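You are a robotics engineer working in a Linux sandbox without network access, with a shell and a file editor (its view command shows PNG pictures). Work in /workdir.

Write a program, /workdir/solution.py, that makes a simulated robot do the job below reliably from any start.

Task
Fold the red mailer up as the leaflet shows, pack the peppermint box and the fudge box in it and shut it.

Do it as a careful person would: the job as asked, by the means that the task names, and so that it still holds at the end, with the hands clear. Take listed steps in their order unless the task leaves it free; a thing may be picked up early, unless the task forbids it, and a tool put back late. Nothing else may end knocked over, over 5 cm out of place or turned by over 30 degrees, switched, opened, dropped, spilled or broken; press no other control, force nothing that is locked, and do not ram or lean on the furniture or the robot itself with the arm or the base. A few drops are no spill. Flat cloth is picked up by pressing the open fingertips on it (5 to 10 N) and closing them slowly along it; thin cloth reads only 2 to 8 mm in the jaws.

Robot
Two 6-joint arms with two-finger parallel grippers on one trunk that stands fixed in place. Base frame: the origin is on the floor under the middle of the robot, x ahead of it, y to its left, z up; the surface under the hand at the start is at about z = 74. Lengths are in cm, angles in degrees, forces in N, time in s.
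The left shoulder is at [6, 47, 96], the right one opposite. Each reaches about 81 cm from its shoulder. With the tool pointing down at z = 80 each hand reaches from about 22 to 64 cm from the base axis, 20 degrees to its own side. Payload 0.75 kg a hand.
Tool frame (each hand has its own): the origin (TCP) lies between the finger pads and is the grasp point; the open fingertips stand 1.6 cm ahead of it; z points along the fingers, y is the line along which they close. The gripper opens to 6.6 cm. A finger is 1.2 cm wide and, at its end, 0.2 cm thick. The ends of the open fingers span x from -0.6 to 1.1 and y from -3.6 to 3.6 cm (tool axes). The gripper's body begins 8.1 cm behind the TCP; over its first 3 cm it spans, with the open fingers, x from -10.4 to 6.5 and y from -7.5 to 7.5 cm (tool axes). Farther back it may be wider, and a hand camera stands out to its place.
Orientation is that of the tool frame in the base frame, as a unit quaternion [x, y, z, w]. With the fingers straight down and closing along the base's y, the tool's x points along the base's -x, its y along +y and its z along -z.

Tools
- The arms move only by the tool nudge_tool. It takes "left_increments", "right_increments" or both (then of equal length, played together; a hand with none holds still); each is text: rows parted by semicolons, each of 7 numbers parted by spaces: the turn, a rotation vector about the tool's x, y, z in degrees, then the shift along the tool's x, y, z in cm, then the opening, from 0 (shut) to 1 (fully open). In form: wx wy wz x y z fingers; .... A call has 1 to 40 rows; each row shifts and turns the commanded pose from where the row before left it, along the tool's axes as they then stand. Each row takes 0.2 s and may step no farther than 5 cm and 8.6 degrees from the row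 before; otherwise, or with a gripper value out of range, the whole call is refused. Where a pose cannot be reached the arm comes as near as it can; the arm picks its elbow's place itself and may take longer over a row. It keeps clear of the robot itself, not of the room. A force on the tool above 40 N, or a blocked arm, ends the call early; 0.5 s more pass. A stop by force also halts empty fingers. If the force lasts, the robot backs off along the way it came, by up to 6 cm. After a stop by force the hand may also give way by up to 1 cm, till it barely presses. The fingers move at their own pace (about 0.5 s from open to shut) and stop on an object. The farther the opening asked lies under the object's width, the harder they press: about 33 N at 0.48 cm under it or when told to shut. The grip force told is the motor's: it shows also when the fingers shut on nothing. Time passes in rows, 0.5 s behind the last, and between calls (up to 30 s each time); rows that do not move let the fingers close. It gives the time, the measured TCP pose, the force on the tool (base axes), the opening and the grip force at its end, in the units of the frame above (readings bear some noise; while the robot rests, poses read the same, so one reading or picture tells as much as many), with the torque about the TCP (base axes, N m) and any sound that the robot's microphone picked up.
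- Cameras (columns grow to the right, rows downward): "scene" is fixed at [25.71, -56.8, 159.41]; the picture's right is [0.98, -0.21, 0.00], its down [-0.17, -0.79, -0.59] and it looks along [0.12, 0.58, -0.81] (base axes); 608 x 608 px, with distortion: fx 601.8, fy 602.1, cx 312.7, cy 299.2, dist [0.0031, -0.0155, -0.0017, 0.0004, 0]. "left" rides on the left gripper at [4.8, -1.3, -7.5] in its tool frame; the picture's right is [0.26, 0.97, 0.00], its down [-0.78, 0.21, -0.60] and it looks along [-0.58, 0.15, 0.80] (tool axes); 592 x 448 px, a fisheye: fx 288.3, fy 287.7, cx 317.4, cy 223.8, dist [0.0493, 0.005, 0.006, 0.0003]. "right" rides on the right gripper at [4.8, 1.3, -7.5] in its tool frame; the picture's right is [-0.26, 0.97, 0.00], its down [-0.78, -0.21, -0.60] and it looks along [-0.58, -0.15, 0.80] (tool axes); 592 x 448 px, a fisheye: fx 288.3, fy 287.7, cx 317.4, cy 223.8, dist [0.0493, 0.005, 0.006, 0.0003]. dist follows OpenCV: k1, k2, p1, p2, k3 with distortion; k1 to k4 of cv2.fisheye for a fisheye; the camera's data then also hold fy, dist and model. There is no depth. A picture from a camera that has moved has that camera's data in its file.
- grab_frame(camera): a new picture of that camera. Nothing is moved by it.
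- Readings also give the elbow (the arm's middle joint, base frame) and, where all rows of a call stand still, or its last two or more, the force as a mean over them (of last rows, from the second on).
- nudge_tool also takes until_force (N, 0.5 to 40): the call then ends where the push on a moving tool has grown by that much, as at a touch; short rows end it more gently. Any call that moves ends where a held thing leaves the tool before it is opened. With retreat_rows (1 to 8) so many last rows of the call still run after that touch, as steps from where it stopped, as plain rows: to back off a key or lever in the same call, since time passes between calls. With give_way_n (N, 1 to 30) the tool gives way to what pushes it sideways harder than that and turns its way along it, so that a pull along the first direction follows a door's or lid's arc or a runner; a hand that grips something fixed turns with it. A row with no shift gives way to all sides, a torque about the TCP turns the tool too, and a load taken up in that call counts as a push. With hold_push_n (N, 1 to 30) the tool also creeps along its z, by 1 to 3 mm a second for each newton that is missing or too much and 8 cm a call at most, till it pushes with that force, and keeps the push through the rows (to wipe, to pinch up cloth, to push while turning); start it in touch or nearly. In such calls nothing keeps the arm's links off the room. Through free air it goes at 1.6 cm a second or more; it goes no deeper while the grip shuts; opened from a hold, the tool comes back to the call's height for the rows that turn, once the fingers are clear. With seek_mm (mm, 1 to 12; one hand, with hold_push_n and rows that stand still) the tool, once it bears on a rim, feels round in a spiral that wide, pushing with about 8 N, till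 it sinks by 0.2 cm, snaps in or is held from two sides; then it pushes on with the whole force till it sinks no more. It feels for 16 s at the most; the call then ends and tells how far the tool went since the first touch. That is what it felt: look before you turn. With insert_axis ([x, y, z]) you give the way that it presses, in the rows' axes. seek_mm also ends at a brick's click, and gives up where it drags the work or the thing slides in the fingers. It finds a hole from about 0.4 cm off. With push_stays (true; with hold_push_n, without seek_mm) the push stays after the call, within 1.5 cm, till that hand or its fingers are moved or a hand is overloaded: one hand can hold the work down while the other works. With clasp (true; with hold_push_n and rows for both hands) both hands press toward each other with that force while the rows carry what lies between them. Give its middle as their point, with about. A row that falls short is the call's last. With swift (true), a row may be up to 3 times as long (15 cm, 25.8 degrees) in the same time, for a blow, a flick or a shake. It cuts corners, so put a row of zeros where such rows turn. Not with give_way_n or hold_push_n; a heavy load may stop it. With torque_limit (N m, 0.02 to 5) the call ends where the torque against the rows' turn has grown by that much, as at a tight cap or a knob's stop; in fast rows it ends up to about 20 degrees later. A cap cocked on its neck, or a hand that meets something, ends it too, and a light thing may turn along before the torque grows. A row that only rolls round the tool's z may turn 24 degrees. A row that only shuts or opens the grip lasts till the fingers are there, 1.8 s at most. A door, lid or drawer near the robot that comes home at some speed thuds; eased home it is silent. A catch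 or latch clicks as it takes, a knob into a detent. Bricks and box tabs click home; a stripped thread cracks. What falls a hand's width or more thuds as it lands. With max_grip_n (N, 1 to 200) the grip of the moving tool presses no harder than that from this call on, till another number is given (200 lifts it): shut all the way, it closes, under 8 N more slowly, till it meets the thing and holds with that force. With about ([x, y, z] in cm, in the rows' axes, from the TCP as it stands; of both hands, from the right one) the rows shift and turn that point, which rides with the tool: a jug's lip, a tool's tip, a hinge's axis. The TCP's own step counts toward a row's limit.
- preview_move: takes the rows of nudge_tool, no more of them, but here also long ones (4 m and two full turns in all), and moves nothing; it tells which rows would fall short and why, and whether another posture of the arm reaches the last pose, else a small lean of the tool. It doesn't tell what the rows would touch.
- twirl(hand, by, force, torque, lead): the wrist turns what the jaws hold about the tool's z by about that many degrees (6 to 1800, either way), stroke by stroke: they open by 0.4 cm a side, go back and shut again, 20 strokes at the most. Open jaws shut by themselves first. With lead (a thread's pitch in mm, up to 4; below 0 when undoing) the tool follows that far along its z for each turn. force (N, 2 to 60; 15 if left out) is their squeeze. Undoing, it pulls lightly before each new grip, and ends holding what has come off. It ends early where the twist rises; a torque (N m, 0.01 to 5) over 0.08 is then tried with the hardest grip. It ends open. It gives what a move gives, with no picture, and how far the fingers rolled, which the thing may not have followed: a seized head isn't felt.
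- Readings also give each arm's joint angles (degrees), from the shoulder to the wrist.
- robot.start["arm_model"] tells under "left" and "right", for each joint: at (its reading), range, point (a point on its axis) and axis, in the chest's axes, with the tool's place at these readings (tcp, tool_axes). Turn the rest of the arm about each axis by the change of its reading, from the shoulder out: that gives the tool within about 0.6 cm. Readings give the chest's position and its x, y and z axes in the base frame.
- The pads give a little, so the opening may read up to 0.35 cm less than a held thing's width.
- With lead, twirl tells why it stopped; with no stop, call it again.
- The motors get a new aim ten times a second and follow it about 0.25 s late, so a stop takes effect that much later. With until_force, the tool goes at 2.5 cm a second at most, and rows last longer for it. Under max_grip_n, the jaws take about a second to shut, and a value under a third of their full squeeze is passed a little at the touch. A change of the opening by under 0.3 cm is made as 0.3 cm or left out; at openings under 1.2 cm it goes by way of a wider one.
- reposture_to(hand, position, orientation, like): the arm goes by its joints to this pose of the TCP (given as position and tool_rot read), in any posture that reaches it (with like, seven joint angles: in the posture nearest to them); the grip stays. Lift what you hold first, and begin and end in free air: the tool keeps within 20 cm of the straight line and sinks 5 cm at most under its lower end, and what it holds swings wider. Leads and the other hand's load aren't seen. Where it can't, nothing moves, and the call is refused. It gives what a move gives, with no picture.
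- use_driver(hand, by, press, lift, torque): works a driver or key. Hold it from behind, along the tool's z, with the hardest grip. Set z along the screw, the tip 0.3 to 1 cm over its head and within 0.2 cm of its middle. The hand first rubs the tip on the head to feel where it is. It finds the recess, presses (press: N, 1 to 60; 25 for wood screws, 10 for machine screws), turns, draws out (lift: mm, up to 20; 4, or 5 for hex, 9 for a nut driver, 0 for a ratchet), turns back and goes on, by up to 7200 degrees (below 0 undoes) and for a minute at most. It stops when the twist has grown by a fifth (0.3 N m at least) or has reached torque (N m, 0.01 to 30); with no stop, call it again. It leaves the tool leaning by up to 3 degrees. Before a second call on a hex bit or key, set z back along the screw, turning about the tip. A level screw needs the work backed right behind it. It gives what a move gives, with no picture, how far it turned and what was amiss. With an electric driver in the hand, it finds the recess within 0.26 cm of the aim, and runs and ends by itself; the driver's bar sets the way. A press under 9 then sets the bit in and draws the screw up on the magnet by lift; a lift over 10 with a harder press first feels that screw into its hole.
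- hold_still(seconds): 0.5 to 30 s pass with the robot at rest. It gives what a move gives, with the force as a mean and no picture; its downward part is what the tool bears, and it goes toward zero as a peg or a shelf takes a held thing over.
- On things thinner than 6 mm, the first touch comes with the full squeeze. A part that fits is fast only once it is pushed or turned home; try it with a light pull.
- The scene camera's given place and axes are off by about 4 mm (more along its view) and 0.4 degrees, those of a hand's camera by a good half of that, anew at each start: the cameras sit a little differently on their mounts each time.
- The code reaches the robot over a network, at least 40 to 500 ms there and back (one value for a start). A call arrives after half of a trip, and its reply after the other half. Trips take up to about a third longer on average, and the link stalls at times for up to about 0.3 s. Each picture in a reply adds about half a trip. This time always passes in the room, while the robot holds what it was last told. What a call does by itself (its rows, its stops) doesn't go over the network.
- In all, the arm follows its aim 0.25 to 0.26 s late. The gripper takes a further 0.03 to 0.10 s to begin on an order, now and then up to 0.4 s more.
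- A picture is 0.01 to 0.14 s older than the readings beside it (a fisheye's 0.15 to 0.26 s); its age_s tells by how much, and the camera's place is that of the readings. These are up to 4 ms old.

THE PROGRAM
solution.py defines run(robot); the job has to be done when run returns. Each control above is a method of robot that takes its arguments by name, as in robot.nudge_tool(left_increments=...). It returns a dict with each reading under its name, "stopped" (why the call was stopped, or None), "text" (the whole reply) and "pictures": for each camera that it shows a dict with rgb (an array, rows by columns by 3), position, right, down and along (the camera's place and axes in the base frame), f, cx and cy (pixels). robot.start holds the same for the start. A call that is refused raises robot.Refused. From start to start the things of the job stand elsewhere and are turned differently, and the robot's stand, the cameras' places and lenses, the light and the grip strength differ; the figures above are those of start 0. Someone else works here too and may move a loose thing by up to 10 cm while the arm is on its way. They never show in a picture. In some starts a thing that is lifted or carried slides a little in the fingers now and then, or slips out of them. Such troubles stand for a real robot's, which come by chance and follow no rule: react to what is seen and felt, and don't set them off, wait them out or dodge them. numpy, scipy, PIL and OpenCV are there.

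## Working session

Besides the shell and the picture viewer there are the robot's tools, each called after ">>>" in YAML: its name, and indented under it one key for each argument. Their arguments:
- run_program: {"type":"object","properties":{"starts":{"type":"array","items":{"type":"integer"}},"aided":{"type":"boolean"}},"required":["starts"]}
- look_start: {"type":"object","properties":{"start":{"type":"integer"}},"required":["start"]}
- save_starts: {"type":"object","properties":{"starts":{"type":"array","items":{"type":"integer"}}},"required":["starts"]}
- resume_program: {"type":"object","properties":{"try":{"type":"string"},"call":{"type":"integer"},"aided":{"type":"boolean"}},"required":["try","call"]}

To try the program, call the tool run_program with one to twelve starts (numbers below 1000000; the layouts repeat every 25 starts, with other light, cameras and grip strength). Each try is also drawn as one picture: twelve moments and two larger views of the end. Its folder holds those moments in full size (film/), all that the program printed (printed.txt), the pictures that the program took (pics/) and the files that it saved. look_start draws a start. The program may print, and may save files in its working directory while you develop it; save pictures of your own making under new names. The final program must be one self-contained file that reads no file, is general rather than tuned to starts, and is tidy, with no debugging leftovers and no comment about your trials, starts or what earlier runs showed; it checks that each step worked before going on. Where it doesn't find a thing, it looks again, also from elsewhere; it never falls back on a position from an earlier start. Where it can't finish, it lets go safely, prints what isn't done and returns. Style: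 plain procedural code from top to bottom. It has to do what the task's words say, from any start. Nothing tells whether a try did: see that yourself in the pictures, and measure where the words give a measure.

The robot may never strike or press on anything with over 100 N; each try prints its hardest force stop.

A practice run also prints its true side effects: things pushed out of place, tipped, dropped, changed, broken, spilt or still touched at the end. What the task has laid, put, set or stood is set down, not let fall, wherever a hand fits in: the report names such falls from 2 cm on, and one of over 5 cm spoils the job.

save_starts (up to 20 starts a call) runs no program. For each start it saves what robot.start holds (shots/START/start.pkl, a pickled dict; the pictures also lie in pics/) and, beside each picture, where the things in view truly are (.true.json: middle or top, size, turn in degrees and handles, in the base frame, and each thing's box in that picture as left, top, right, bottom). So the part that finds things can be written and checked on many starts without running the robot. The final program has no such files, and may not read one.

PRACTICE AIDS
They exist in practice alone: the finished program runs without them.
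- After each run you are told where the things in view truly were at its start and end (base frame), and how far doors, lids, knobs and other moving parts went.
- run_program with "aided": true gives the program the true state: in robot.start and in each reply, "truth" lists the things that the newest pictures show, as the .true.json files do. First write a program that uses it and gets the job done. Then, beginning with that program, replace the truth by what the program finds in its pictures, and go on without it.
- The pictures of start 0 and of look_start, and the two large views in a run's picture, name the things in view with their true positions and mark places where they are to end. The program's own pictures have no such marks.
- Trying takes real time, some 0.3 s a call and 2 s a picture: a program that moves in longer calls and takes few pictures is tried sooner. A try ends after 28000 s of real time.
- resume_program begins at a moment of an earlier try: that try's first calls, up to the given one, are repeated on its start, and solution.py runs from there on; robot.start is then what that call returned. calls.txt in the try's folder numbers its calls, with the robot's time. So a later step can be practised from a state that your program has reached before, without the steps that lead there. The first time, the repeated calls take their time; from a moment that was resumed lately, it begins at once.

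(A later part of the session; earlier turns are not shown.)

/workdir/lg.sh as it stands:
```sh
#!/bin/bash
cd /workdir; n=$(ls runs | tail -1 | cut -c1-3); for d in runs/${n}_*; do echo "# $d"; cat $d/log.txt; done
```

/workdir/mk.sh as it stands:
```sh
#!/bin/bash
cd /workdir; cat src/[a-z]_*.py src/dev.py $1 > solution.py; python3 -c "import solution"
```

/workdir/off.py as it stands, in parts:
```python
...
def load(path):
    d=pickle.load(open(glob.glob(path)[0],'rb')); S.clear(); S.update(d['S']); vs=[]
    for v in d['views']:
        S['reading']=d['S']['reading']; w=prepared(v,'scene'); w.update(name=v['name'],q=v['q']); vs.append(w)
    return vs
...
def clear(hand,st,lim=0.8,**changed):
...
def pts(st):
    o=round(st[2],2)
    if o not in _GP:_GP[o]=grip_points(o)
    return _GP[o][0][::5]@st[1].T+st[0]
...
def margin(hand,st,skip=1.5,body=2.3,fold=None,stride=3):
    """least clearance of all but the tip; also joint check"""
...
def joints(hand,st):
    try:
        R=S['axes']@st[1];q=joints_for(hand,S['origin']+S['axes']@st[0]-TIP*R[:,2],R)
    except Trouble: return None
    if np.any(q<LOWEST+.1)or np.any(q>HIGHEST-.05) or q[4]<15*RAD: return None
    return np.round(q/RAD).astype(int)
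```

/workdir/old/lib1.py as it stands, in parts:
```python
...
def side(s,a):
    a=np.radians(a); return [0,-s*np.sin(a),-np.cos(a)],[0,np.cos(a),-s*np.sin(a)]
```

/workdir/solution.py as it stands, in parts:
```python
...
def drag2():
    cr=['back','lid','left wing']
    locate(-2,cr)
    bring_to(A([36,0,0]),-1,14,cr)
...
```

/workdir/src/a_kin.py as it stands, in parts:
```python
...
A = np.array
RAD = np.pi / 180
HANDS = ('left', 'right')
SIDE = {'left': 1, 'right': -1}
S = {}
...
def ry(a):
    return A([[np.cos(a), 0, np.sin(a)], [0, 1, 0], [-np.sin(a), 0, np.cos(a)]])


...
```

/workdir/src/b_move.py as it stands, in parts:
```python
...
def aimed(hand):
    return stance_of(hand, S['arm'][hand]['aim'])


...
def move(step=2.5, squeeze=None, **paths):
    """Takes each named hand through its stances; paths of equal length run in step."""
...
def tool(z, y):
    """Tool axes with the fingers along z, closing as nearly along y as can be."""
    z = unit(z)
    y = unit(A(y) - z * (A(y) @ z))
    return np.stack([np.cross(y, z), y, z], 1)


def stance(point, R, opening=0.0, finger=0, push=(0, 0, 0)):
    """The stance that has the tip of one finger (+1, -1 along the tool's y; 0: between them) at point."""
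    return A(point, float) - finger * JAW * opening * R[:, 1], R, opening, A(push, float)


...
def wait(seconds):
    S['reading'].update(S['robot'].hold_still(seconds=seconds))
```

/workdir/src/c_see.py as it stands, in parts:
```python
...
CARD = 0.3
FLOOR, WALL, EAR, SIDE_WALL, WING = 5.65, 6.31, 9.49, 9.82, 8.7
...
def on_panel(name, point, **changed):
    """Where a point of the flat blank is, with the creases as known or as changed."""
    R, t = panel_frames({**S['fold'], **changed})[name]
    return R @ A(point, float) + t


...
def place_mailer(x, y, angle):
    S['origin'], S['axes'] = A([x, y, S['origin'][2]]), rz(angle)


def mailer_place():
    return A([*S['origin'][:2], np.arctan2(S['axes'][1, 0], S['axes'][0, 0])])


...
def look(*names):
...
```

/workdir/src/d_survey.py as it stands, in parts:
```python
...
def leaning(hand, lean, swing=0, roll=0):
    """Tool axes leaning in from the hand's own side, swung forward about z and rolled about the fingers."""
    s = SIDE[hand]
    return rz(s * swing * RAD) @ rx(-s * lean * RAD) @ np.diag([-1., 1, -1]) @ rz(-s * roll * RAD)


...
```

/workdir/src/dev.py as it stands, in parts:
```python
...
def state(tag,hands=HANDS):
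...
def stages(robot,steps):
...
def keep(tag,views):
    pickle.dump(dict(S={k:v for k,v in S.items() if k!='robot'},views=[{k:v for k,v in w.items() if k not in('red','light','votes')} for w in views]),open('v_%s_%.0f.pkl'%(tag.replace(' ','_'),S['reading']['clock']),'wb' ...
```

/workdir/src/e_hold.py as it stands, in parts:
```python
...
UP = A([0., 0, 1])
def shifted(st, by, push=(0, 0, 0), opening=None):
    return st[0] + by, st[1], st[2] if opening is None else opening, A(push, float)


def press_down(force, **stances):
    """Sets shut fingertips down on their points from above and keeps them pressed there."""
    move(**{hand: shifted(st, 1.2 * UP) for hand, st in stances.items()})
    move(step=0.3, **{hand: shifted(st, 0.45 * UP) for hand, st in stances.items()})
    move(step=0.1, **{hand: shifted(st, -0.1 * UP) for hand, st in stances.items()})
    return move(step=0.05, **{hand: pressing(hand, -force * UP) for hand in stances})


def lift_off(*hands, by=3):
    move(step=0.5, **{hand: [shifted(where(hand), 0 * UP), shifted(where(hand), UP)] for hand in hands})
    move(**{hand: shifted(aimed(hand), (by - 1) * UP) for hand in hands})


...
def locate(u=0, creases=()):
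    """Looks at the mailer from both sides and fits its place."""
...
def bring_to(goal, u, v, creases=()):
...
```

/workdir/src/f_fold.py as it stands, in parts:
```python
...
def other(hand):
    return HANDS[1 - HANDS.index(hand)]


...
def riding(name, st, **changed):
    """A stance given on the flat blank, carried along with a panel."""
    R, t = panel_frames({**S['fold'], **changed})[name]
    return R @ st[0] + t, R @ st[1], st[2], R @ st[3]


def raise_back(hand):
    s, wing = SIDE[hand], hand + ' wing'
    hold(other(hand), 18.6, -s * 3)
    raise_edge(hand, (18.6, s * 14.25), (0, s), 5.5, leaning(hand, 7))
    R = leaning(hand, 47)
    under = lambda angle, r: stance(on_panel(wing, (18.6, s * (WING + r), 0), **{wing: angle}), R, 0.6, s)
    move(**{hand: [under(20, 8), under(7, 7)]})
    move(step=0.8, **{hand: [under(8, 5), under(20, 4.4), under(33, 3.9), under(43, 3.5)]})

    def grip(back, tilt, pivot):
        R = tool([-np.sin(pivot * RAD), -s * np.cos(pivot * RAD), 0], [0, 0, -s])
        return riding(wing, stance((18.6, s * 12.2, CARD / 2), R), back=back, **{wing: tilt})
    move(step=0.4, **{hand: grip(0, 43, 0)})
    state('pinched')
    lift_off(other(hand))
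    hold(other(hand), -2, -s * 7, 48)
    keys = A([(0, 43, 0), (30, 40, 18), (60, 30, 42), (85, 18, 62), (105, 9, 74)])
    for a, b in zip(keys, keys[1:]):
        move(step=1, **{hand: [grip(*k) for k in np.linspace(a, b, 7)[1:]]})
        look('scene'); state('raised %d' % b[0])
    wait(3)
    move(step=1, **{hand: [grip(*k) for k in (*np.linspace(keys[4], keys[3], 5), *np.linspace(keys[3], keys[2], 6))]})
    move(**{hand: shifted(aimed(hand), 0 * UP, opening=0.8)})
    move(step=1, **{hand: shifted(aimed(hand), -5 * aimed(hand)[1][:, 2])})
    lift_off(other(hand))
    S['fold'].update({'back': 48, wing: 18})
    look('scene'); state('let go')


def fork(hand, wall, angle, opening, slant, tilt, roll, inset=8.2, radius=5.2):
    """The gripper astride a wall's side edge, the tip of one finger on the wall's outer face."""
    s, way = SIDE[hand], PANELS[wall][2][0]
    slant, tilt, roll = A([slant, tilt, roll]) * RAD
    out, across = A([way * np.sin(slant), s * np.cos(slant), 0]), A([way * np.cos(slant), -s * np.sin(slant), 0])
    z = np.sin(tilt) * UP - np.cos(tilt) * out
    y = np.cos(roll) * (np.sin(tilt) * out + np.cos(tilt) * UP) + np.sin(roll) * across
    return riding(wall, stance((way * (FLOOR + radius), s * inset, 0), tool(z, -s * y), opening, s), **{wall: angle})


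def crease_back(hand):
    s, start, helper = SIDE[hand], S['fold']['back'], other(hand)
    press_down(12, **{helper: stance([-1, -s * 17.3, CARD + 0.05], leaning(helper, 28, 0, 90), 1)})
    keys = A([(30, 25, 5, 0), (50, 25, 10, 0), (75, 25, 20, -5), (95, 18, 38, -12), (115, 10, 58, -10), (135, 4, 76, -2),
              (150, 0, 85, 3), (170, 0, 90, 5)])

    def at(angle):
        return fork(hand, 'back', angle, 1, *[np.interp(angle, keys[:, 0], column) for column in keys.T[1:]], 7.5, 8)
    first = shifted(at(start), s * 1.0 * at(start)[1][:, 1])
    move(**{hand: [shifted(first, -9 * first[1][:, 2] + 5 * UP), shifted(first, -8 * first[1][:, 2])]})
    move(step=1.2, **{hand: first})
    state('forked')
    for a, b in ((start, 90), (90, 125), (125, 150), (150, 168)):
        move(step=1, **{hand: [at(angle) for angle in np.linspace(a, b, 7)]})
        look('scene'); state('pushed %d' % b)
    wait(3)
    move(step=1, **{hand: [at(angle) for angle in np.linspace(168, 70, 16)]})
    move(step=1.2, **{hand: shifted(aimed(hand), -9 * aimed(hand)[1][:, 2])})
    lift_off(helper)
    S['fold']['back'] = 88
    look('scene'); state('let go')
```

```bash
cd /workdir && python3 - <<'E'
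p='src/f_fold.py'; s=open(p).read()
a=s.index("    keys = A([(0, 43, 0)"); b=s.index("def fork(")
s=s[:a]+'''    keys = A([(0, 43, 0), (30, 40, 18), (60, 30, 42), (85, 18, 62), (105, 9, 74)])

    def swing(start, end):
        move(step=1, **{hand: [grip(*[np.interp(a, keys[:, 0], column) for column in keys.T])
                               for a in np.linspace(start, end, 16)]})
    swing(0, 105)
    look('scene'); state('raised')
    wait(3)
    swing(105, 55)
    helper = other(hand)
    lift_off(helper, by=12)
    move(**{helper: front_grip(helper, 45, 0, 7)})
    swing(55, 0)
    S['fold'].update({'floor': 45, 'back': 45, wing: 43})
    views = look('scene', helper); state('tipped')
    keep('tipped', views)


def front_grip(hand, tip, angle, short=0, shift=(0, 0, 0)):
    """The stance that pinches the front wall from its top edge, or stands open short of that."""
    s = SIDE[hand]
    R = tool([np.cos(8 * RAD), -s * np.sin(8 * RAD), 0], [0, 0, s])
    return shifted(riding('front', stance((-8.8 - short, s * 4, CARD / 2), R, min(short, 1)), floor=tip, front=angle), A(shift))


def raise_front(hand):
    helper = other(hand)
    move(step=1.5, **{hand: shifted(front_grip(hand, 45, 0), 0, opening=1)})
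    move(**{hand: front_grip(hand, 45, 0)})
    look('scene'); state('pinched')
    move(**{helper: shifted(aimed(helper), 0, opening=0.8)})
    move(step=1, **{helper: shifted(aimed(helper), -7 * aimed(helper)[1][:, 2])})
    place = mailer_place()
    shift = S['axes'].T @ A([36 - place[0], -place[1], 0])
    keys = A([(45, 0, 0), (25, 55, 0.6), (8, 88, 1), (3, 112, 1)])
    for a, b in zip(keys, keys[1:]):
        move(step=0.8, **{hand: [front_grip(hand, t, angle, 0, share * shift) for t, angle, share in np.linspace(a, b, 6)[1:]]})
        look('scene'); state('front %d' % b[1])
    wait(3)
    move(step=0.8, **{hand: [front_grip(hand, 3, angle, 0, shift) for angle in np.linspace(112, 62, 8)]})
    move(**{hand: shifted(aimed(hand), 0, opening=0.8)})
    move(step=1, **{hand: shifted(aimed(hand), -6 * aimed(hand)[1][:, 2])})
    place_mailer(36, 0, place[2])
    S['fold'].update({'floor': 0, 'front': 58, 'back': 47, helper + ' wing': 18})
    look('scene'); state('let go')


'''+s[b:]
open(p,'w').write(s)
E
cat > exp.py <<'E'
def first_drag():
    x,y,a=mailer_place()
    bring_to(A([min(x-1.5,30),np.clip(y,-3,3),0]),8.5,12.3)
def back1(): raise_back('left')
def front1(): raise_front('right')
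def run(robot): stages(robot,[survey,first_drag,back1,front1])
E
./mk.sh exp.py
```

```text
(no output)
```

>>> resume_program:
  try: "019_start7"
  call: 43
  aided: true

```text
start 7: the program ran to its end; ended at 175 s after 56 calls; force stops 0; side effects: none; picture: runs/027_start7/film.png
truly, at the start (base frame, cm): red mailer middle [35.3, -4.2, 74.1], turned -81.0 degrees; peppermint box middle [45.3, 26.8, 74.8], turned -57.0 degrees; red mailer inside top [35.7, -4.2, 74.3], turned -81.0 degrees; fudge box middle [53.4, -30.3, 74.9], turned 10.0 degrees; red mailer right wall top middle [38.0, -20.5, 74.1], turned to 0.0 degrees (shut 90.0, open 0.0); red mailer right inner wall middle [38.6, -23.9, 74.1], turned to 0.0 degrees (shut 90.0, open 0.0); red mailer right outer wall middle [37.4, -17.1, 74.1], turned to -0.0 degrees (shut 90.0, open 0.0); red mailer right front ear middle [28.7, -17.5, 74.1], turned to -0.0 degrees (shut 90.0, open 0.0); red mailer right back ear middle [45.8, -14.7, 74.1], turned to 0.0 degrees (shut 90.0, open 0.0); red mailer left front ear middle [24.8, 6.2, 74.1], turned to -0.0 degrees (shut 90.0, open 0.0); red mailer left wall top middle [32.6, 12.0, 74.1], turned to 0.0 degrees (shut 90.0, open 0.0); red mailer left outer wall middle [33.2, 8.6, 74.1], turned to -0.0 degrees (shut 90.0, open 0.0); red mailer left inner wall middle [32.0, 15.4, 74.1], turned to 0.0 degrees (shut 90.0, open 0.0); red mailer front wall middle [26.6, -5.7, 74.1], turned to 0.0 degrees (shut 90.0, open 0.0); red mailer left back ear middle [41.9, 9.0, 74.1], turned to 0.0 degrees (shut 90.0, open 0.0); red mailer back wall middle [44.0, -2.8, 74.1], turned to -0.0 degrees (shut 90.0, open 0.0)
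truly, at the end (base frame, cm): red mailer middle [49.2, -8.5, 75.8], turned -65.0 degrees; peppermint box middle [45.3, 26.8, 74.8], turned -57.0 degrees; red mailer inside top [49.6, -8.4, 75.9], turned -65.0 degrees; fudge box middle [54.3, -31.6, 74.9], turned 14.0 degrees; red mailer left inner wall middle [40.9, 9.5, 76.0], turned to -0.0 degrees (shut 90.0, open 0.0); red mailer left back ear middle [51.5, 5.7, 75.6], turned to 0.1 degrees (shut 90.0, open 0.0); red mailer left wall top middle [42.3, 6.4, 75.9], turned to -0.0 degrees (shut 90.0, open 0.0); red mailer left lid wing middle [58.2, 7.7, 81.0], turned to 20.7 degrees (shut 90.0, open 0.0); red mailer left front ear middle [36.7, -1.1, 78.4], turned to 0.3 degrees (shut 90.0, open 0.0); red mailer left outer wall middle [43.8, 3.3, 75.9], turned to 0.8 degrees (shut 90.0, open 0.0); red mailer front wall middle [41.6, -12.1, 78.4], turned to 0.9 degrees (shut 90.0, open 0.0); red mailer lid middle [63.2, -2.0, 80.3], turned to 6.0 degrees (shut 90.0, open 0.0); red mailer back wall middle [56.6, -5.1, 75.7], turned to 45.7 degrees (shut 90.0, open 0.0); red mailer tuck flap middle [69.4, 0.9, 85.0], turned to 0.2 degrees (shut 90.0, open 0.0); red mailer right front ear middle [46.8, -22.9, 78.5], turned to 1.2 degrees (shut 90.0, open 0.0); red mailer right outer wall middle [54.7, -20.3, 75.9], turned to 1.2 degrees (shut 90.0, open 0.0)
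truly, parts that move: red mailer right wall top turns from 90 (shut) to 0 (open) degrees: 0 at the start, 0 to 0 on the way, 0 at the end; red mailer right inner wall turns from 90 (shut) to 0 (open) degrees: 0 at the start, 0 to 0 on the way, -0 at the end; red mailer right outer wall turns from 90 (shut) to 0 (open) degrees: -0 at the start, -0 to 2.6 on the way, 1.2 at the end; red mailer right front ear turns from 90 (shut) to 0 (open) degrees: -0 at the start, -0 to 2.4 on the way, 1.2 at the end; red mailer right back ear turns from 90 (shut) to 0 (open) degrees: 0 at the start, -1.7 to 0.1 on the way, -0.1 at the end; red mailer left front ear turns from 90 (shut) to 0 (open) degrees: -0 at the start, -0 to 0.3 on the way, 0.3 at the end; red mailer left wall top turns from 90 (shut) to 0 (open) degrees: 0 at the start, 0 to 0 on the way, -0 at the end; red mailer left outer wall turns from 90 (shut) to 0 (open) degrees: -0 at the start, -0 to 1.7 on the way, 0.8 at the end
```

```bash
cd /workdir && ./lg.sh
```

```text
# runs/027_start7
closed M(0.2,-0.1,0.2,y-1,t0) |l 19.0,12.5,0.3 e0.4,0.6,0.2 f15 w3.56 
arc M(0.5,-0.5,0.2,y-1,t0) lw=57 |l 19.1,10.2,4.8 e0.5,0.5,0.3 f22 w2.83 
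released M(0.5,-0.5,0.2,y-1,t0) lw=26 
pinched M(0.5,-0.4,0.2,y0,t0) lw=42 |l 18.5,11.1,2.4 e-0.1,-0.1,-0.1 f5 w0.18 |r 19.3,-3.2,0.6 e0.4,-0.3,-0.0 f13 
raised M(-0.3,0.1,0.6,y5,t2) B=96 L=7 lw=5 rbe=-2 rfe=2 ro=3 |l 1.8,12.3,12.7 e0.0,0.1,0.2 f15 w0.18 |r -1.6,-6.4,0.6 e0.1,0.4,0.1 f14 
tipped M(11.9,-7.4,4.2,y31,t45) B=44 L=19 lo=2 lw=31 |l 18.8,10.8,3.7 e0.2,-0.4,1.1 f20 w0.26 |r -9.2,-4.3,15.1 e0.3,-0.3,-0.2 f4 
== back1 done, call 77, t=140 M(11.9,-7.4,4.2,y31,t45) B=44 L=19 lo=2 lw=31 |l 18.9,10.8,3.7 e0.3,-0.4,1.1 f17 w0.26 |r -9.2,-4.4,15.1 e0.3,-0.4,-0.2 f3 
pinched M(11.9,-7.4,4.2,y31,t45) B=44 L=19 lo=2 lw=31 rfe=1 |l 18.9,10.8,3.6 e0.3,-0.4,1.1 f16 w0.26 |r -4.1,-4.0,10.4 e0.4,-0.0,0.0 f9 
front 55 M(12.8,-7.1,3.8,y30,t40) B=48 L=6 lw=21 rfe=1 ro=1 |l 18.2,16.4,7.0 e-0.4,0.0,-0.3 f15 |r -1.7,-2.4,8.0 e0.2,-0.2,-0.0 f15 
front 88 M(16.3,-6.3,2.5,y24,t25) B=47 L=6 lw=21 rfe=1 |l 18.2,16.4,7.1 e-0.4,0.1,-0.2 f13 |r 0.4,-1.2,4.8 e0.2,-0.2,-0.1 f16 
front 112 M(18.1,-6.2,1.8,y22,t17) B=46 L=6 lw=21 rfe=1 ro=1 |l 18.2,16.5,7.1 e-0.4,0.1,-0.2 f10 |r 1.4,-1.1,3.5 e0.3,-0.1,-0.1 f20 
let go M(12.8,-9.1,1.8,y22,t17) B=46 L=6 lw=21 rfe=1 ro=1 |l 12.8,13.5,7.4 e-0.4,0.1,0.1 f7 |r -9.3,-5.1,8.9 e0.2,-0.2,-0.1 f16 
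== front1 done, call 99, t=175 M(12.8,-9.1,1.8,y22,t17) B=46 L=6 lw=21 rfe=1 ro=1 |l 12.8,13.5,7.4 e-0.4,0.1,0.1 f6 |r -9.3,-5.1,8.9 e0.2,-0.3,-0.1 f14 
```

```bash
cd /workdir && cat > t.py <<'E'
from off import *
import itertools
load('runs/019_start7/v_locate*')
hand='left';s=1;wing='left wing'
def grip(back, tilt, pivot):
    R = tool([-np.sin(pivot * RAD), -s * np.cos(pivot * RAD), 0], [0, 0, -s])
    return riding(wing, stance((18.6, s * 12.2, CARD / 2), R), back=back, **{wing: tilt})
for X,Y in ((25,3),(30,-3)):
  place_mailer(X,Y,0)
  for p in (0,10,20,30):
    print(X,Y,'pivot',p)
    for b,t,f in ((0,43,45),(25,43,25),(50,43,0),(50,30,0)):
        st=grip(b,t,p)
        print('   ',b,t,clear(hand,st,2,back=b+f,floor=f,**{wing:t}).replace('lw -0.1','').replace('lw -0.2',''))
E
python3 t.py
```

```text
25 3 pivot 0
    0 43 (f+1 d2.0); q[24, 39, 105, 77, 43, -38]
    25 43 (f+1 d2.0); q[30, 25, 124, 113, 32, -85]
    50 43 (f+1 d2.0); q[40, 18, 140, 161, 43, -141]
    50 30 (f+1 d2.0); q[30, 25, 138, 139, 57, -132]
25 3 pivot 10
    0 43 (f+1 d2.2); q[23, 44, 95, 64, 54, -28]
    25 43 (f+1 d2.2); q[28, 26, 116, 84, 36, -59]
    50 43 (f+1 d2.2); q[37, 14, 136, 138, 29, -121]
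    50 30 (f+1 d2.2); q[28, 21, 133, 121, 47, -117]
25 3 pivot 20
    0 43 (f+1 d2.5); q[22, 49, 84, 56, 67, -20]
    25 43 (f+1 d2.5); q[26, 29, 108, 65, 45, -42]
    50 43 (f+1 d2.5); q[35, 13, 129, 101, 24, -86]
    50 30 (f+1 d2.5); q[27, 19, 127, 99, 42, -96]
25 3 pivot 30
    0 43 (f+1 d2.5); table 1.8(rail d9.7); q[22, 56, 71, 52, 80, -15]
    25 43 (f+1 d2.5); q[26, 34, 98, 53, 56, -31]
    50 43 (f+1 d2.5); q[34, 14, 121, 66, 30, -53]
    50 30 (f+1 d2.5); q[27, 20, 120, 76, 43, -75]
30 -3 pivot 0
    0 43 (f+1 d2.0); q[28, 48, 85, 68, 44, -22]
    25 43 (f+1 d2.0); q[34, 33, 106, 101, 27, -67]
    50 43 (f+1 d2.0); q[43, 25, 123, 161, 33, -137]
    50 30 (f+1 d2.0); q[35, 31, 121, 139, 49, -125]
30 -3 pivot 10
    0 43 (f+1 d2.2); q[27, 54, 73, 59, 58, -13]
    25 43 (f+1 d2.2); q[32, 35, 98, 73, 35, -42]
    50 43 (f+1 d2.2); q[40, 23, 118, 131, 23, -111]
    50 30 (f+1 d2.2); q[33, 29, 117, 118, 40, -107]
30 -3 pivot 20
    0 43 (f+1 d2.5); q[26, 62, 58, 54, 72, -6]
    25 43 (f+1 d2.5); q[30, 39, 88, 57, 47, -28]
    50 43 (f+1 d2.5); q[38, 23, 112, 85, 22, -67]
    50 30 (f+1 d2.5); q[32, 28, 110, 93, 38, -84]
30 -3 pivot 30
    0 43 (f+1 d2.5); table 1.8(rail d9.7); q[25, 74, 34, 52, 89, 3] BAD
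    25 43 (f+1 d2.5); q[29, 45, 75, 48, 61, -19]
    50 43 (f+1 d2.5); q[37, 25, 103, 55, 31, -38]
    50 30 (f+1 d2.5); q[31, 29, 102, 70, 43, -62]
```

```bash
cd /workdir && python3 - <<'E'
p='src/f_fold.py'; s=open(p).read()
s=s.replace("move(step=0.4, **{hand: grip(0, 43, 0)})","move(step=0.4, squeeze=12, **{hand: grip(0, 43, 10)})")
s=s.replace("keys = A([(0, 43, 0), (30, 40, 18), (60, 30, 42), (85, 18, 62), (105, 9, 74)])","keys = A([(0, 43, 10), (50, 40, 10), (65, 30, 38), (85, 18, 62), (105, 9, 74)])")
s=s.replace("swing(105, 55)","swing(105, 50)\n    look('scene'); state('back down')").replace("swing(55, 0)","swing(50, 0)")
open(p,'w').write(s)
E
./mk.sh exp.py
```

```text
(no output)
```

>>> resume_program:
  try: "019_start7"
  call: 43
  aided: true

```text
start 7: the program ran to its end; ended at 176 s after 57 calls; force stops 0; side effects: none; picture: runs/028_start7/film.png
truly, at the start (base frame, cm): red mailer middle [35.3, -4.2, 74.1], turned -81.0 degrees; peppermint box middle [45.3, 26.8, 74.8], turned -57.0 degrees; red mailer inside top [35.7, -4.2, 74.3], turned -81.0 degrees; fudge box middle [53.4, -30.3, 74.9], turned 10.0 degrees; red mailer right wall top middle [38.0, -20.5, 74.1], turned to 0.0 degrees (shut 90.0, open 0.0); red mailer right inner wall middle [38.6, -23.9, 74.1], turned to 0.0 degrees (shut 90.0, open 0.0); red mailer right outer wall middle [37.4, -17.1, 74.1], turned to -0.0 degrees (shut 90.0, open 0.0); red mailer right front ear middle [28.7, -17.5, 74.1], turned to -0.0 degrees (shut 90.0, open 0.0); red mailer right back ear middle [45.8, -14.7, 74.1], turned to 0.0 degrees (shut 90.0, open 0.0); red mailer left front ear middle [24.8, 6.2, 74.1], turned to -0.0 degrees (shut 90.0, open 0.0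); red mailer left wall top middle [32.6, 12.0, 74.1], turned to 0.0 degrees (shut 90.0, open 0.0); red mailer left outer wall middle [33.2, 8.6, 74.1], turned to -0.0 degrees (shut 90.0, open 0.0); red mailer left inner wall middle [32.0, 15.4, 74.1], turned to 0.0 degrees (shut 90.0, open 0.0); red mailer front wall middle [26.6, -5.7, 74.1], turned to 0.0 degrees (shut 90.0, open 0.0); red mailer left back ear middle [41.9, 9.0, 74.1], turned to 0.0 degrees (shut 90.0, open 0.0); red mailer back wall middle [44.0, -2.8, 74.1], turned to -0.0 degrees (shut 90.0, open 0.0)
truly, at the end (base frame, cm): red mailer middle [36.7, -1.7, 74.1], turned -88.0 degrees; peppermint box middle [45.3, 26.8, 74.8], turned -57.0 degrees; red mailer inside top [37.1, -1.7, 74.3], turned -88.0 degrees; fudge box middle [53.4, -30.3, 74.9], turned 10.0 degrees; red mailer left lid wing middle [50.4, 9.8, 82.4], turned to 16.5 degrees (shut 90.0, open 0.0); red mailer front wall middle [29.7, -2.0, 77.0], turned to 64.1 degrees (shut 90.0, open 0.0); red mailer left back ear middle [44.1, 10.6, 76.1], turned to 0.1 degrees (shut 90.0, open 0.0); red mailer right front ear middle [30.2, -14.0, 76.9], turned to 1.2 degrees (shut 90.0, open 0.0); red mailer left wall top middle [36.0, 14.8, 74.2], turned to -0.0 degrees (shut 90.0, open 0.0); red mailer lid middle [51.2, -1.1, 81.9], turned to -0.4 degrees (shut 90.0, open 0.0); red mailer left outer wall middle [36.1, 11.3, 74.2], turned to 0.5 degrees (shut 90.0, open 0.0); red mailer left inner wall middle [35.8, 18.2, 74.2], turned to -0.0 degrees (shut 90.0, open 0.0); red mailer right outer wall middle [37.2, -14.7, 74.2], turned to 0.4 degrees (shut 90.0, open 0.0); red mailer left front ear middle [29.2, 10.0, 76.9], turned to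 0.0 degrees (shut 90.0, open 0.0); red mailer back wall middle [44.7, -1.4, 76.2], turned to 40.9 degrees (shut 90.0, open 0.0); red mailer tuck flap middle [57.5, -0.8, 87.2], turned to 0.1 degrees (shut 90.0, open 0.0)
truly, parts that move: red mailer right wall top turns from 90 (shut) to 0 (open) degrees: 0 at the start, 0 to 0 on the way, 0 at the end; red mailer right inner wall turns from 90 (shut) to 0 (open) degrees: 0 at the start, 0 to 0 on the way, -0 at the end; red mailer right outer wall turns from 90 (shut) to 0 (open) degrees: -0 at the start, -0 to 2.2 on the way, 0.4 at the end; red mailer right front ear turns from 90 (shut) to 0 (open) degrees: -0 at the start, -0 to 1.7 on the way, 1.2 at the end; red mailer right back ear turns from 90 (shut) to 0 (open) degrees: 0 at the start, 0 to 0.1 on the way, 0.1 at the end; red mailer left front ear turns from 90 (shut) to 0 (open) degrees: -0 at the start, -0 to -0 on the way, 0 at the end; red mailer left wall top turns from 90 (shut) to 0 (open) degrees: 0 at the start, 0 to 0 on the way, -0 at the end; red mailer left outer wall turns from 90 (shut) to 0 (open) degrees: -0 at the start, -0 to 0.5 on the way, 0.5 at the end
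```

```bash
cd /workdir && ./lg.sh
```

```text
# runs/028_start7
closed M(0.2,-0.1,0.2,y-1,t0) |l 18.9,12.5,0.3 e0.3,0.6,0.2 f19 w3.54 
arc M(0.5,-0.5,0.2,y-1,t0) lw=53 |l 19.1,10.3,4.6 e0.5,0.6,0.1 f34 w3.09 
released M(0.5,-0.5,0.2,y-1,t0) lw=23 
pinched M(0.5,-0.5,0.2,y0,t0) lw=37 |l 18.5,11.3,2.3 e-0.1,0.0,-0.2 f15 w0.68 |r 19.4,-3.3,0.6 e0.5,-0.4,-0.0 f13 
raised M(-0.2,0.0,0.4,y5,t2) B=97 L=6 lw=6 rfe=2 ro=2 |l 1.8,12.4,12.5 e0.1,0.2,-0.0 f15 w0.21 |r -1.7,-6.3,0.6 e-0.0,0.4,0.1 f15 
back down M(0.7,-0.4,0.1,y0,t0) B=52 L=1 lw=39 rfe=1 |l 12.1,11.5,11.4 e-0.2,0.1,-0.1 f6 w0.23 |r -1.3,-6.5,0.4 e0.4,0.3,-0.1 f14 
tipped M(2.5,-1.3,4.2,y2,t46) B=45 lw=41 rfe=1 ro=1 |l 18.5,11.0,2.5 e-0.1,-0.3,-0.0 f12 w0.21 |r -9.2,-4.3,15.1 e0.3,-0.3,-0.2 f4 
== back1 done, call 78, t=142 M(2.5,-1.3,4.2,y1,t46) B=45 lw=41 rfe=1 ro=1 |l 18.5,11.0,2.5 e-0.1,-0.3,-0.0 f11 w0.21 |r -9.2,-4.4,15.1 e0.3,-0.4,-0.2 f3 
pinched M(2.4,-1.2,4.1,y1,t44) B=44 lw=41 rfe=1 ro=1 |l 18.5,11.0,2.5 e-0.1,-0.3,-0.0 f8 w0.21 |r -4.0,-4.1,10.4 e0.6,-0.1,0.0 f10 w0.18 
front 55 M(4.4,0.2,2.6,y-1,t25) B=44 F=52 lw=21 rfe=1 ro=1 |l 19.3,16.3,6.8 e-0.5,-0.0,-0.5 f17 |r -1.6,-2.3,8.2 e0.3,-0.1,0.2 f15 w0.21 
front 88 M(5.9,1.4,0.9,y-1,t7) B=44 F=88 lw=21 rfe=1 ro=1 |l 19.2,16.3,6.8 e-0.6,0.0,-0.4 f13 |r 0.4,-1.1,4.9 e0.2,-0.1,0.0 f16 w0.18 
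front 112 M(5.8,1.5,0.4,y-1,t2) B=41 F=112 lw=18 rfe=1 |l 19.2,16.3,6.9 e-0.6,0.0,-0.4 f12 |r 1.4,-1.1,3.7 e0.3,-0.1,0.1 f19 w0.18 
let go M(0.6,-1.7,0.2,y-1,t0) B=41 F=64 lw=16 rfe=1 |l 13.9,13.4,7.2 e-0.5,0.0,-0.1 f8 |r -9.3,-5.0,8.9 e0.2,-0.2,-0.1 f15 
== front1 done, call 100, t=176 M(0.6,-1.7,0.1,y-1,t0) B=41 F=64 lw=16 rfe=1 |l 13.9,13.4,7.2 e-0.5,0.0,-0.0 f7 |r -9.3,-5.0,8.9 e0.2,-0.2,-0.1 f14 
```

```bash
cd /workdir
python3 - <<'E'
p='src/f_fold.py'; s=open(p).read()
s=s.replace('''def crease_back(hand):
    s, start, helper = SIDE[hand], S['fold']['back'], other(hand)
    press_down(12, **{helper: stance([-1, -s * 17.3, CARD + 0.05], leaning(helper, 28, 0, 90), 1)})
''','''def hold_side(hand):
    """Holds the blank down by a flat side wall, with two spread fingertips so that it cannot turn."""
    st = stance([-0.5, SIDE[hand] * 17.5, CARD + 0.05], leaning(hand, 28, 0, 90), 1)
    move(**{hand: shifted(st, 8 * UP + [0, SIDE[hand] * 2, 0])})
    press_down(12, **{hand: st})


def crease_front(hand):
    start = S['fold']['front']
    R = ry(-12 * RAD) @ leaning(hand, 0)

    def at(angle, off=0.5):
        return stance(on_panel('front', (-FLOOR - 4.9, 0, 0), front=angle) - off * R[:, 0] * np.sign(R[0, 0]), R, 0.8)
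    first = at(start, 2)
    move(**{hand: [shifted(first, 9 * UP), shifted(first, 3.5 * UP)]})
    move(step=1, **{hand: first})
    state('before')
    for a, b in ((start, 110), (110, 140), (140, 160)):
        move(step=0.8, **{hand: [at(angle) for angle in np.linspace(a, b, 7)]})
        look('scene'); state('pushed %d' % b)
    wait(30)
    move(step=1, **{hand: [at(angle) for angle in np.linspace(160, 70, 12)]})
    move(**{hand: shifted(aimed(hand), 8 * UP)})
    S['fold']['front'] = 88
    look('scene'); state('let go')


def crease_back(hand):
    s, start = SIDE[hand], S['fold']['back']
''')
s=s.replace('''    wait(3)
    move(step=1, **{hand: [at(angle) for angle in np.linspace(168, 70, 16)]})''','''    wait(30)
    move(step=1, **{hand: [at(angle) for angle in np.linspace(168, 70, 16)]})''')
s=s.replace("    lift_off(helper)\n    S['fold']['back'] = 88","    S['fold']['back'] = 86")
s=s.replace("S['fold'].update({'floor': 0, 'front': 58, 'back': 47,","S['fold'].update({'floor': 0, 'front': 62, 'back': 43,")
s=s.replace("move(**{hand: [shifted(first, -9 * first[1][:, 2] + 5 * UP),","move(**{hand: [shifted(aimed(hand), [0, s * 16, 0]), shifted(first, -9 * first[1][:, 2] + 5 * UP),")
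open(p,'w').write(s)
E
cat > exp.py <<'E'
def first_drag():
    x,y,a=mailer_place()
    bring_to(A([min(x-1.5,30),np.clip(y,-3,3),0]),8.5,12.3)
def back1(): raise_back('left')
def front1(): raise_front('right')
def loc2():
    move(squeeze=200,**{h:shifted(aimed(h),5*UP+[0,SIDE[h]*3,0],opening=1) for h in HANDS})
    locate(-2,['back','lid','left wing','front'])
def front2():
    hold_side('right'); crease_front('left')
def back2(): crease_back('left')
def run(robot): stages(robot,[survey,first_drag,back1,front1,loc2,front2,back2])
E
./mk.sh exp.py
```

```text
(no output)
```

>>> resume_program:
  try: "028_start7"
  call: 100
  aided: true

```text
start 7: the program ran to its end; ended at 320 s after 48 calls; force stops 0; side effects: post box right inner is still touched; picture: runs/029_start7/film.png
truly, at the start (base frame, cm): red mailer middle [35.3, -4.2, 74.1], turned -81.0 degrees; peppermint box middle [45.3, 26.8, 74.8], turned -57.0 degrees; red mailer inside top [35.7, -4.2, 74.3], turned -81.0 degrees; fudge box middle [53.4, -30.3, 74.9], turned 10.0 degrees; red mailer right wall top middle [38.0, -20.5, 74.1], turned to 0.0 degrees (shut 90.0, open 0.0); red mailer right inner wall middle [38.6, -23.9, 74.1], turned to 0.0 degrees (shut 90.0, open 0.0); red mailer right outer wall middle [37.4, -17.1, 74.1], turned to -0.0 degrees (shut 90.0, open 0.0); red mailer right front ear middle [28.7, -17.5, 74.1], turned to -0.0 degrees (shut 90.0, open 0.0); red mailer right back ear middle [45.8, -14.7, 74.1], turned to 0.0 degrees (shut 90.0, open 0.0); red mailer left front ear middle [24.8, 6.2, 74.1], turned to -0.0 degrees (shut 90.0, open 0.0); red mailer left wall top middle [32.6, 12.0, 74.1], turned to 0.0 degrees (shut 90.0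, open 0.0); red mailer left outer wall middle [33.2, 8.6, 74.1], turned to -0.0 degrees (shut 90.0, open 0.0); red mailer left inner wall middle [32.0, 15.4, 74.1], turned to 0.0 degrees (shut 90.0, open 0.0); red mailer front wall middle [26.6, -5.7, 74.1], turned to 0.0 degrees (shut 90.0, open 0.0); red mailer left back ear middle [41.9, 9.0, 74.1], turned to 0.0 degrees (shut 90.0, open 0.0); red mailer back wall middle [44.0, -2.8, 74.1], turned to -0.0 degrees (shut 90.0, open 0.0)
truly, at the end (base frame, cm): red mailer middle [35.7, -1.1, 74.2], turned -84.0 degrees; peppermint box middle [45.3, 26.8, 74.8], turned -57.0 degrees; red mailer inside top [36.1, -1.1, 74.3], turned -84.0 degrees; fudge box middle [53.4, -30.3, 74.9], turned 10.0 degrees; red mailer right wall top middle [37.5, -17.5, 74.1], turned to -0.5 degrees (shut 90.0, open 0.0); red mailer right inner wall middle [37.9, -20.9, 74.1], turned to 0.6 degrees (shut 90.0, open 0.0); red mailer right outer wall middle [37.1, -14.1, 74.1], turned to -0.0 degrees (shut 90.0, open 0.0); red mailer left lid wing middle [42.9, 10.7, 85.6], turned to 15.7 degrees (shut 90.0, open 0.0); red mailer right front ear middle [30.9, -13.8, 77.1], turned to -0.7 degrees (shut 90.0, open 0.0); red mailer right back ear middle [44.1, -12.2, 76.8], turned to -14.3 degrees (shut 90.0, open 0.0); red mailer left back ear middle [41.4, 11.5, 76.8], turned to -14.3 degrees (shut 90.0, open 0.0); red mailer right lid wing middle [46.0, -11.1, 85.5], turned to 0.1 degrees (shut 90.0, open 0.0); red mailer lid middle [44.7, -0.1, 85.4], turned to 0.3 degrees (shut 90.0, open 0.0); red mailer left wall top middle [33.8, 15.2, 74.2], turned to 0.1 degrees (shut 90.0, open 0.0); red mailer left outer wall middle [34.2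, 11.8, 74.2], turned to -0.0 degrees (shut 90.0, open 0.0); red mailer left inner wall middle [33.4, 18.6, 74.2], turned to 0.0 degrees (shut 90.0, open 0.0)
truly, parts that move: red mailer right wall top turns from 90 (shut) to 0 (open) degrees: 0 at the start, -0.5 to 2.1 on the way, -0.5 at the end; red mailer right inner wall turns from 90 (shut) to 0 (open) degrees: 0 at the start, 0 to 2.2 on the way, 0.6 at the end; red mailer right outer wall turns from 90 (shut) to 0 (open) degrees: -0 at the start, -0 to 2.2 on the way, -0 at the end; red mailer right front ear turns from 90 (shut) to 0 (open) degrees: -0 at the start, -14.4 to 1.7 on the way, -0.7 at the end; red mailer right back ear turns from 90 (shut) to 0 (open) degrees: 0 at the start, -29.1 to 0.1 on the way, -14.3 at the end; red mailer left front ear turns from 90 (shut) to 0 (open) degrees: -0 at the start, -14.4 to -0 on the way, -0.8 at the end; red mailer left wall top turns from 90 (shut) to 0 (open) degrees: 0 at the start, 0 to 0.1 on the way, 0.1 at the end; red mailer left outer wall turns from 90 (shut) to 0 (open) degrees: -0 at the start, -0.3 to 0.5 on the way, -0 at the end
```

```bash
cd /workdir && ./lg.sh
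```

```text
# runs/029_start7
located 0.96 place [36.58 -1.55  2.41] F=66 B=41 lw=18
    M(0.1,-0.2,0.1,y-0,t0) F=64 rfe=1 
== loc2 done, call 106, t=185 M(0.1,-0.2,0.1,y-0,t0) F=64 rfe=1 |l -2.9,14.7,14.0 e-0.3,0.1,0.0 f11 |r -2.4,-11.6,13.8 e0.1,-0.2,-0.2 f5 
before M(0.1,0.0,0.2,y1,t0) B=41 F=64 rfe=1 |l -9.8,0.1,4.0 e-0.1,0.1,-0.2 f8 |r -0.0,-17.0,0.6 e0.2,0.1,-0.0 f18 
pushed 110 M(0.4,0.1,0.2,y-0,t0) B=41 F=98 rfe=1 |l -5.0,-0.3,4.7 e-0.4,-0.3,0.0 f22 |r -0.0,-17.0,0.6 e0.2,0.2,-0.0 f15 
pushed 140 M(1.0,0.2,0.2,y-2,t0) B=41 F=121 rfe=1 |l -3.1,-0.6,3.5 e-0.7,-0.6,0.2 f23 |r 0.1,-17.0,0.6 e0.3,0.2,-0.0 f13 
pushed 160 M(1.1,0.2,0.1,y-2,t0) B=41 F=140 lfe=-7 rfe=-7 |l -2.2,-0.6,2.6 e-0.6,-0.6,0.7 f27 |r 0.1,-17.0,0.6 e0.3,0.2,-0.0 f13 
let go M(1.2,0.2,0.2,y-2,t0) B=41 F=86 |l -8.1,-0.0,12.4 e-0.1,-0.0,-0.2 f8 |r 0.2,-17.0,0.6 e0.4,0.1,-0.0 f14 
== front2 done, call 128, t=251 M(1.2,0.2,0.2,y-2,t0) B=41 F=86 |l -8.1,-0.1,12.5 e-0.1,-0.1,-0.1 f9 |r 0.2,-17.0,0.6 e0.4,0.2,-0.0 f14 
forked M(1.2,0.2,0.2,y-2,t0) B=41 lw=16 |l 10.2,7.5,7.0 e-0.2,-0.3,-0.1 f20 |r 0.2,-17.0,0.6 e0.4,0.2,-0.0 f13 
pushed 90 M(0.1,0.3,1.6,y1,t6) B=89 lw=16 ri=2 ro=2 rt=2 |l 3.2,9.3,8.2 e0.2,-0.1,0.0 f15 |r 0.1,-16.9,0.6 e0.3,0.3,-0.0 f12 
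pushed 125 M(-0.8,0.5,0.7,y4,t3) B=119 lbe=-14 lw=16 rbe=-1 ro=2 |l 0.4,10.6,5.9 e0.3,0.0,-0.2 f8 |r 0.0,-16.8,0.6 e0.2,0.3,-0.1 f12 
pushed 150 M(-0.9,0.5,0.1,y4,t0) B=139 lbe=-8 lw=16 rbe=-7 |l -1.1,10.8,4.6 e0.4,0.0,0.4 f21 |r 0.0,-16.8,0.6 e0.2,0.3,-0.1 f13 
pushed 168 M(-0.9,0.5,0.1,y4,t0) B=146 lbe=-22 lw=16 rbe=-22 |l -1.5,10.6,4.0 e1.0,-0.2,2.0 f14 |r 0.0,-16.8,0.6 e0.2,0.3,-0.1 f13 
let go M(-0.9,0.5,0.2,y4,t0) lbe=-14 lw=16 rbe=-14 |l 9.3,16.0,11.2 e-0.2,-0.2,-0.2 f7 |r 0.0,-16.8,0.6 e0.2,0.3,-0.1 f13 
== back2 done, call 148, t=320 M(-0.9,0.5,0.2,y4,t0) lbe=-14 lw=16 rbe=-14 |l 9.4,16.0,11.3 e-0.2,-0.2,-0.1 f7 |r 0.0,-16.8,0.6 e0.2,0.3,-0.1 f13 
```

```bash
cd /workdir
ls runs/029_start7/pics runs/029_start7/film | tr '\n' ' '; python3 - <<'E'
import glob,cv2,numpy as np
f=sorted(glob.glob('/workdir/runs/029_start7/pics/*scene.png'))[-4:]
ims=[cv2.resize(cv2.imread(x)[200:560,60:420],(540,540)) for x in f]
cv2.imwrite('/workdir/pics/t.png',np.vstack([np.hstack(ims[:2]),np.hstack(ims[2:])]))
E
```

```text
runs/029_start7/film: 00_56s.png 01_78s.png 02_92s.png 03_115s.png 04_142s.png 05_169s.png 06_192s.png 07_209s.png 08_250s.png 09_269s.png 10_277s.png 11_320s.png  runs/029_start7/pics: 131_left.json 131_left.png 132_right.json 132_right.png 145_scene.json 145_scene.png 148_scene.json 148_scene.png 151_scene.json 151_scene.png 157_scene.json 157_scene.png 164_scene.json 164_scene.png 167_scene.json 167_scene.png 170_scene.json 170_scene.png 173_scene.json 173_scene.png 179_scene.json 179_scene.png 
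```

View /workdir/pics/t.png

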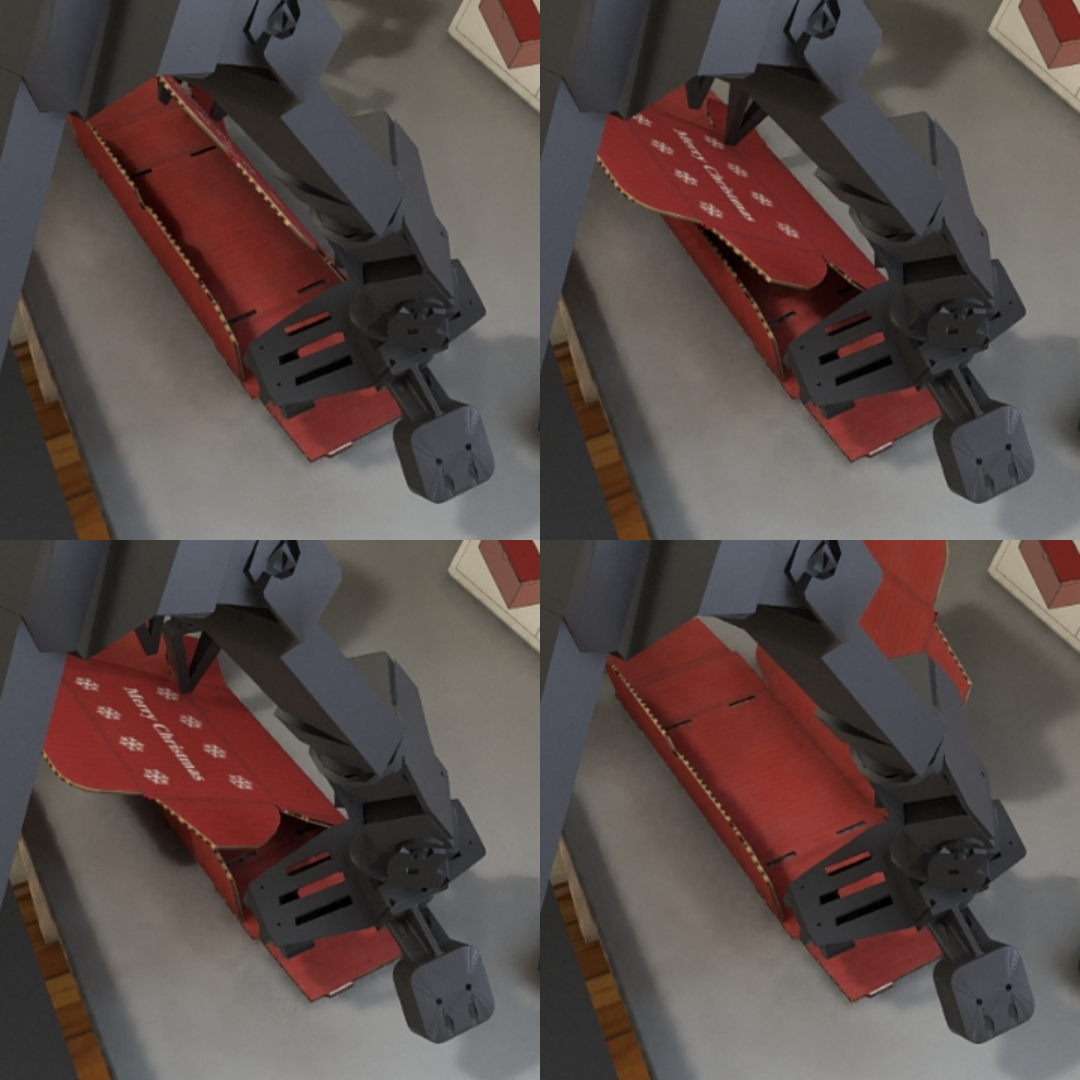

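```bash
cd /workdir
cp src/f_fold.py old/f_fold_wing.py
cat > t.py <<'E'
from off import *
import itertools
from scipy.spatial import cKDTree
load('runs/019_start7/v_locate*')
place_mailer(28,0,0)
hand='right';s=-1;ear='right back ear'
for endlean in (7,20):
  sts=[stance((8.3,s*15.4,0),leaning(hand,7),.9,s)]+[stance(on_panel(ear,(8.3,s*(EAR+3.8),0),**{ear:e}),leaning(hand,l),.45,s) for e,l in((90,7),(130,(7+endlean)/2),(172,endlean))]
  print([clear(hand,st,**{ear:e}) for st,e in zip(sts,(0,90,130,172))])
  T=cKDTree(np.vstack([pts(x) for x in sts]))
  r=[]
  for v,hl,hw,hr in itertools.product((3,4.5,6),(15,22,30,38),(-60,-30,0,60,90),(-45,0,45,90)):
    H=stance([8.3,v,.35],leaning('left',hl,hw,hr))
    if joints('left',H) is None: continue
    m=margin('left',H,body=0.5,fold={'left back ear':90})
    if m>0.4: r.append((round(min(m*2,T.query(pts(H))[0].min()),1),round(m,1),(v,hl,hw,hr),joints('left',H).tolist()))
  for x in sorted(r)[::-1][:6]: print(endlean,x)
E
python3 t.py
```

```text
['B 0.4(f+1 d0.0); rbe 0.4(f+1 d0.0); table -0.0(f-1 d0.0); q[46, 36, 98, 7, 41, 41]', 'rbe 0.0(f-1 d0.0); q[50, 36, 89, 6, 50, 47]', 'rbe 0.0(f-1 d0.0); q[52, 40, 83, 5, 52, 49]', 'B 0.5(f-1 d0.0); rbe 0.0(f-1 d0.0); q[53, 45, 79, 5, 51, 50]']
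7 (np.float64(1.4), np.float64(0.9), (6, 38, 90, 0), [67, 43, 96, -59, 41, -156])
7 (np.float64(1.0), np.float64(0.8), (6, 38, 90, 90), [67, 43, 96, -59, 41, -66])
7 (np.float64(0.8), np.float64(0.6), (4.5, 38, 60, 90), [62, 38, 107, -85, 19, -69])
7 (np.float64(0.8), np.float64(0.6), (4.5, 30, 60, 0), [61, 38, 102, -48, 20, 163])
7 (np.float64(0.7), np.float64(0.6), (6, 38, 90, 45), [67, 43, 96, -59, 41, -111])
7 (np.float64(0.6), np.float64(0.5), (4.5, 38, 60, 0), [62, 38, 107, -85, 19, -159])
['B 0.4(f+1 d0.0); rbe 0.4(f+1 d0.0); table -0.0(f-1 d0.0); q[46, 36, 98, 7, 41, 41]', 'rbe 0.0(f-1 d0.0); q[50, 36, 89, 6, 50, 47]', 'rbe 0.0(f-1 d0.0); q[50, 37, 89, 12, 44, 42]', 'B 0.5(f-1 d0.0); rbe -0.0(f-1 d0.0); table 0.8(f-1 d0.0); q[49, 40, 91, 22, 36, 33]']
20 (np.float64(1.9), np.float64(1.1), (3, 22, 0, 90), [50, 42, 90, 26, 34, 120])
20 (np.float64(1.9), np.float64(0.9), (6, 30, 90, 90), [65, 42, 94, -45, 40, -81])
20 (np.float64(1.7), np.float64(0.9), (6, 38, 90, 0), [67, 43, 96, -59, 41, -156])
20 (np.float64(1.7), np.float64(0.9), (4.5, 38, 90, 0), [68, 44, 92, -57, 43, -159])
20 (np.float64(1.7), np.float64(0.9), (3, 38, 60, 0), [63, 40, 103, -79, 20, -164])
20 (np.float64(1.6), np.float64(0.8), (6, 38, 90, 90), [67, 43, 96, -59, 41, -66])
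```

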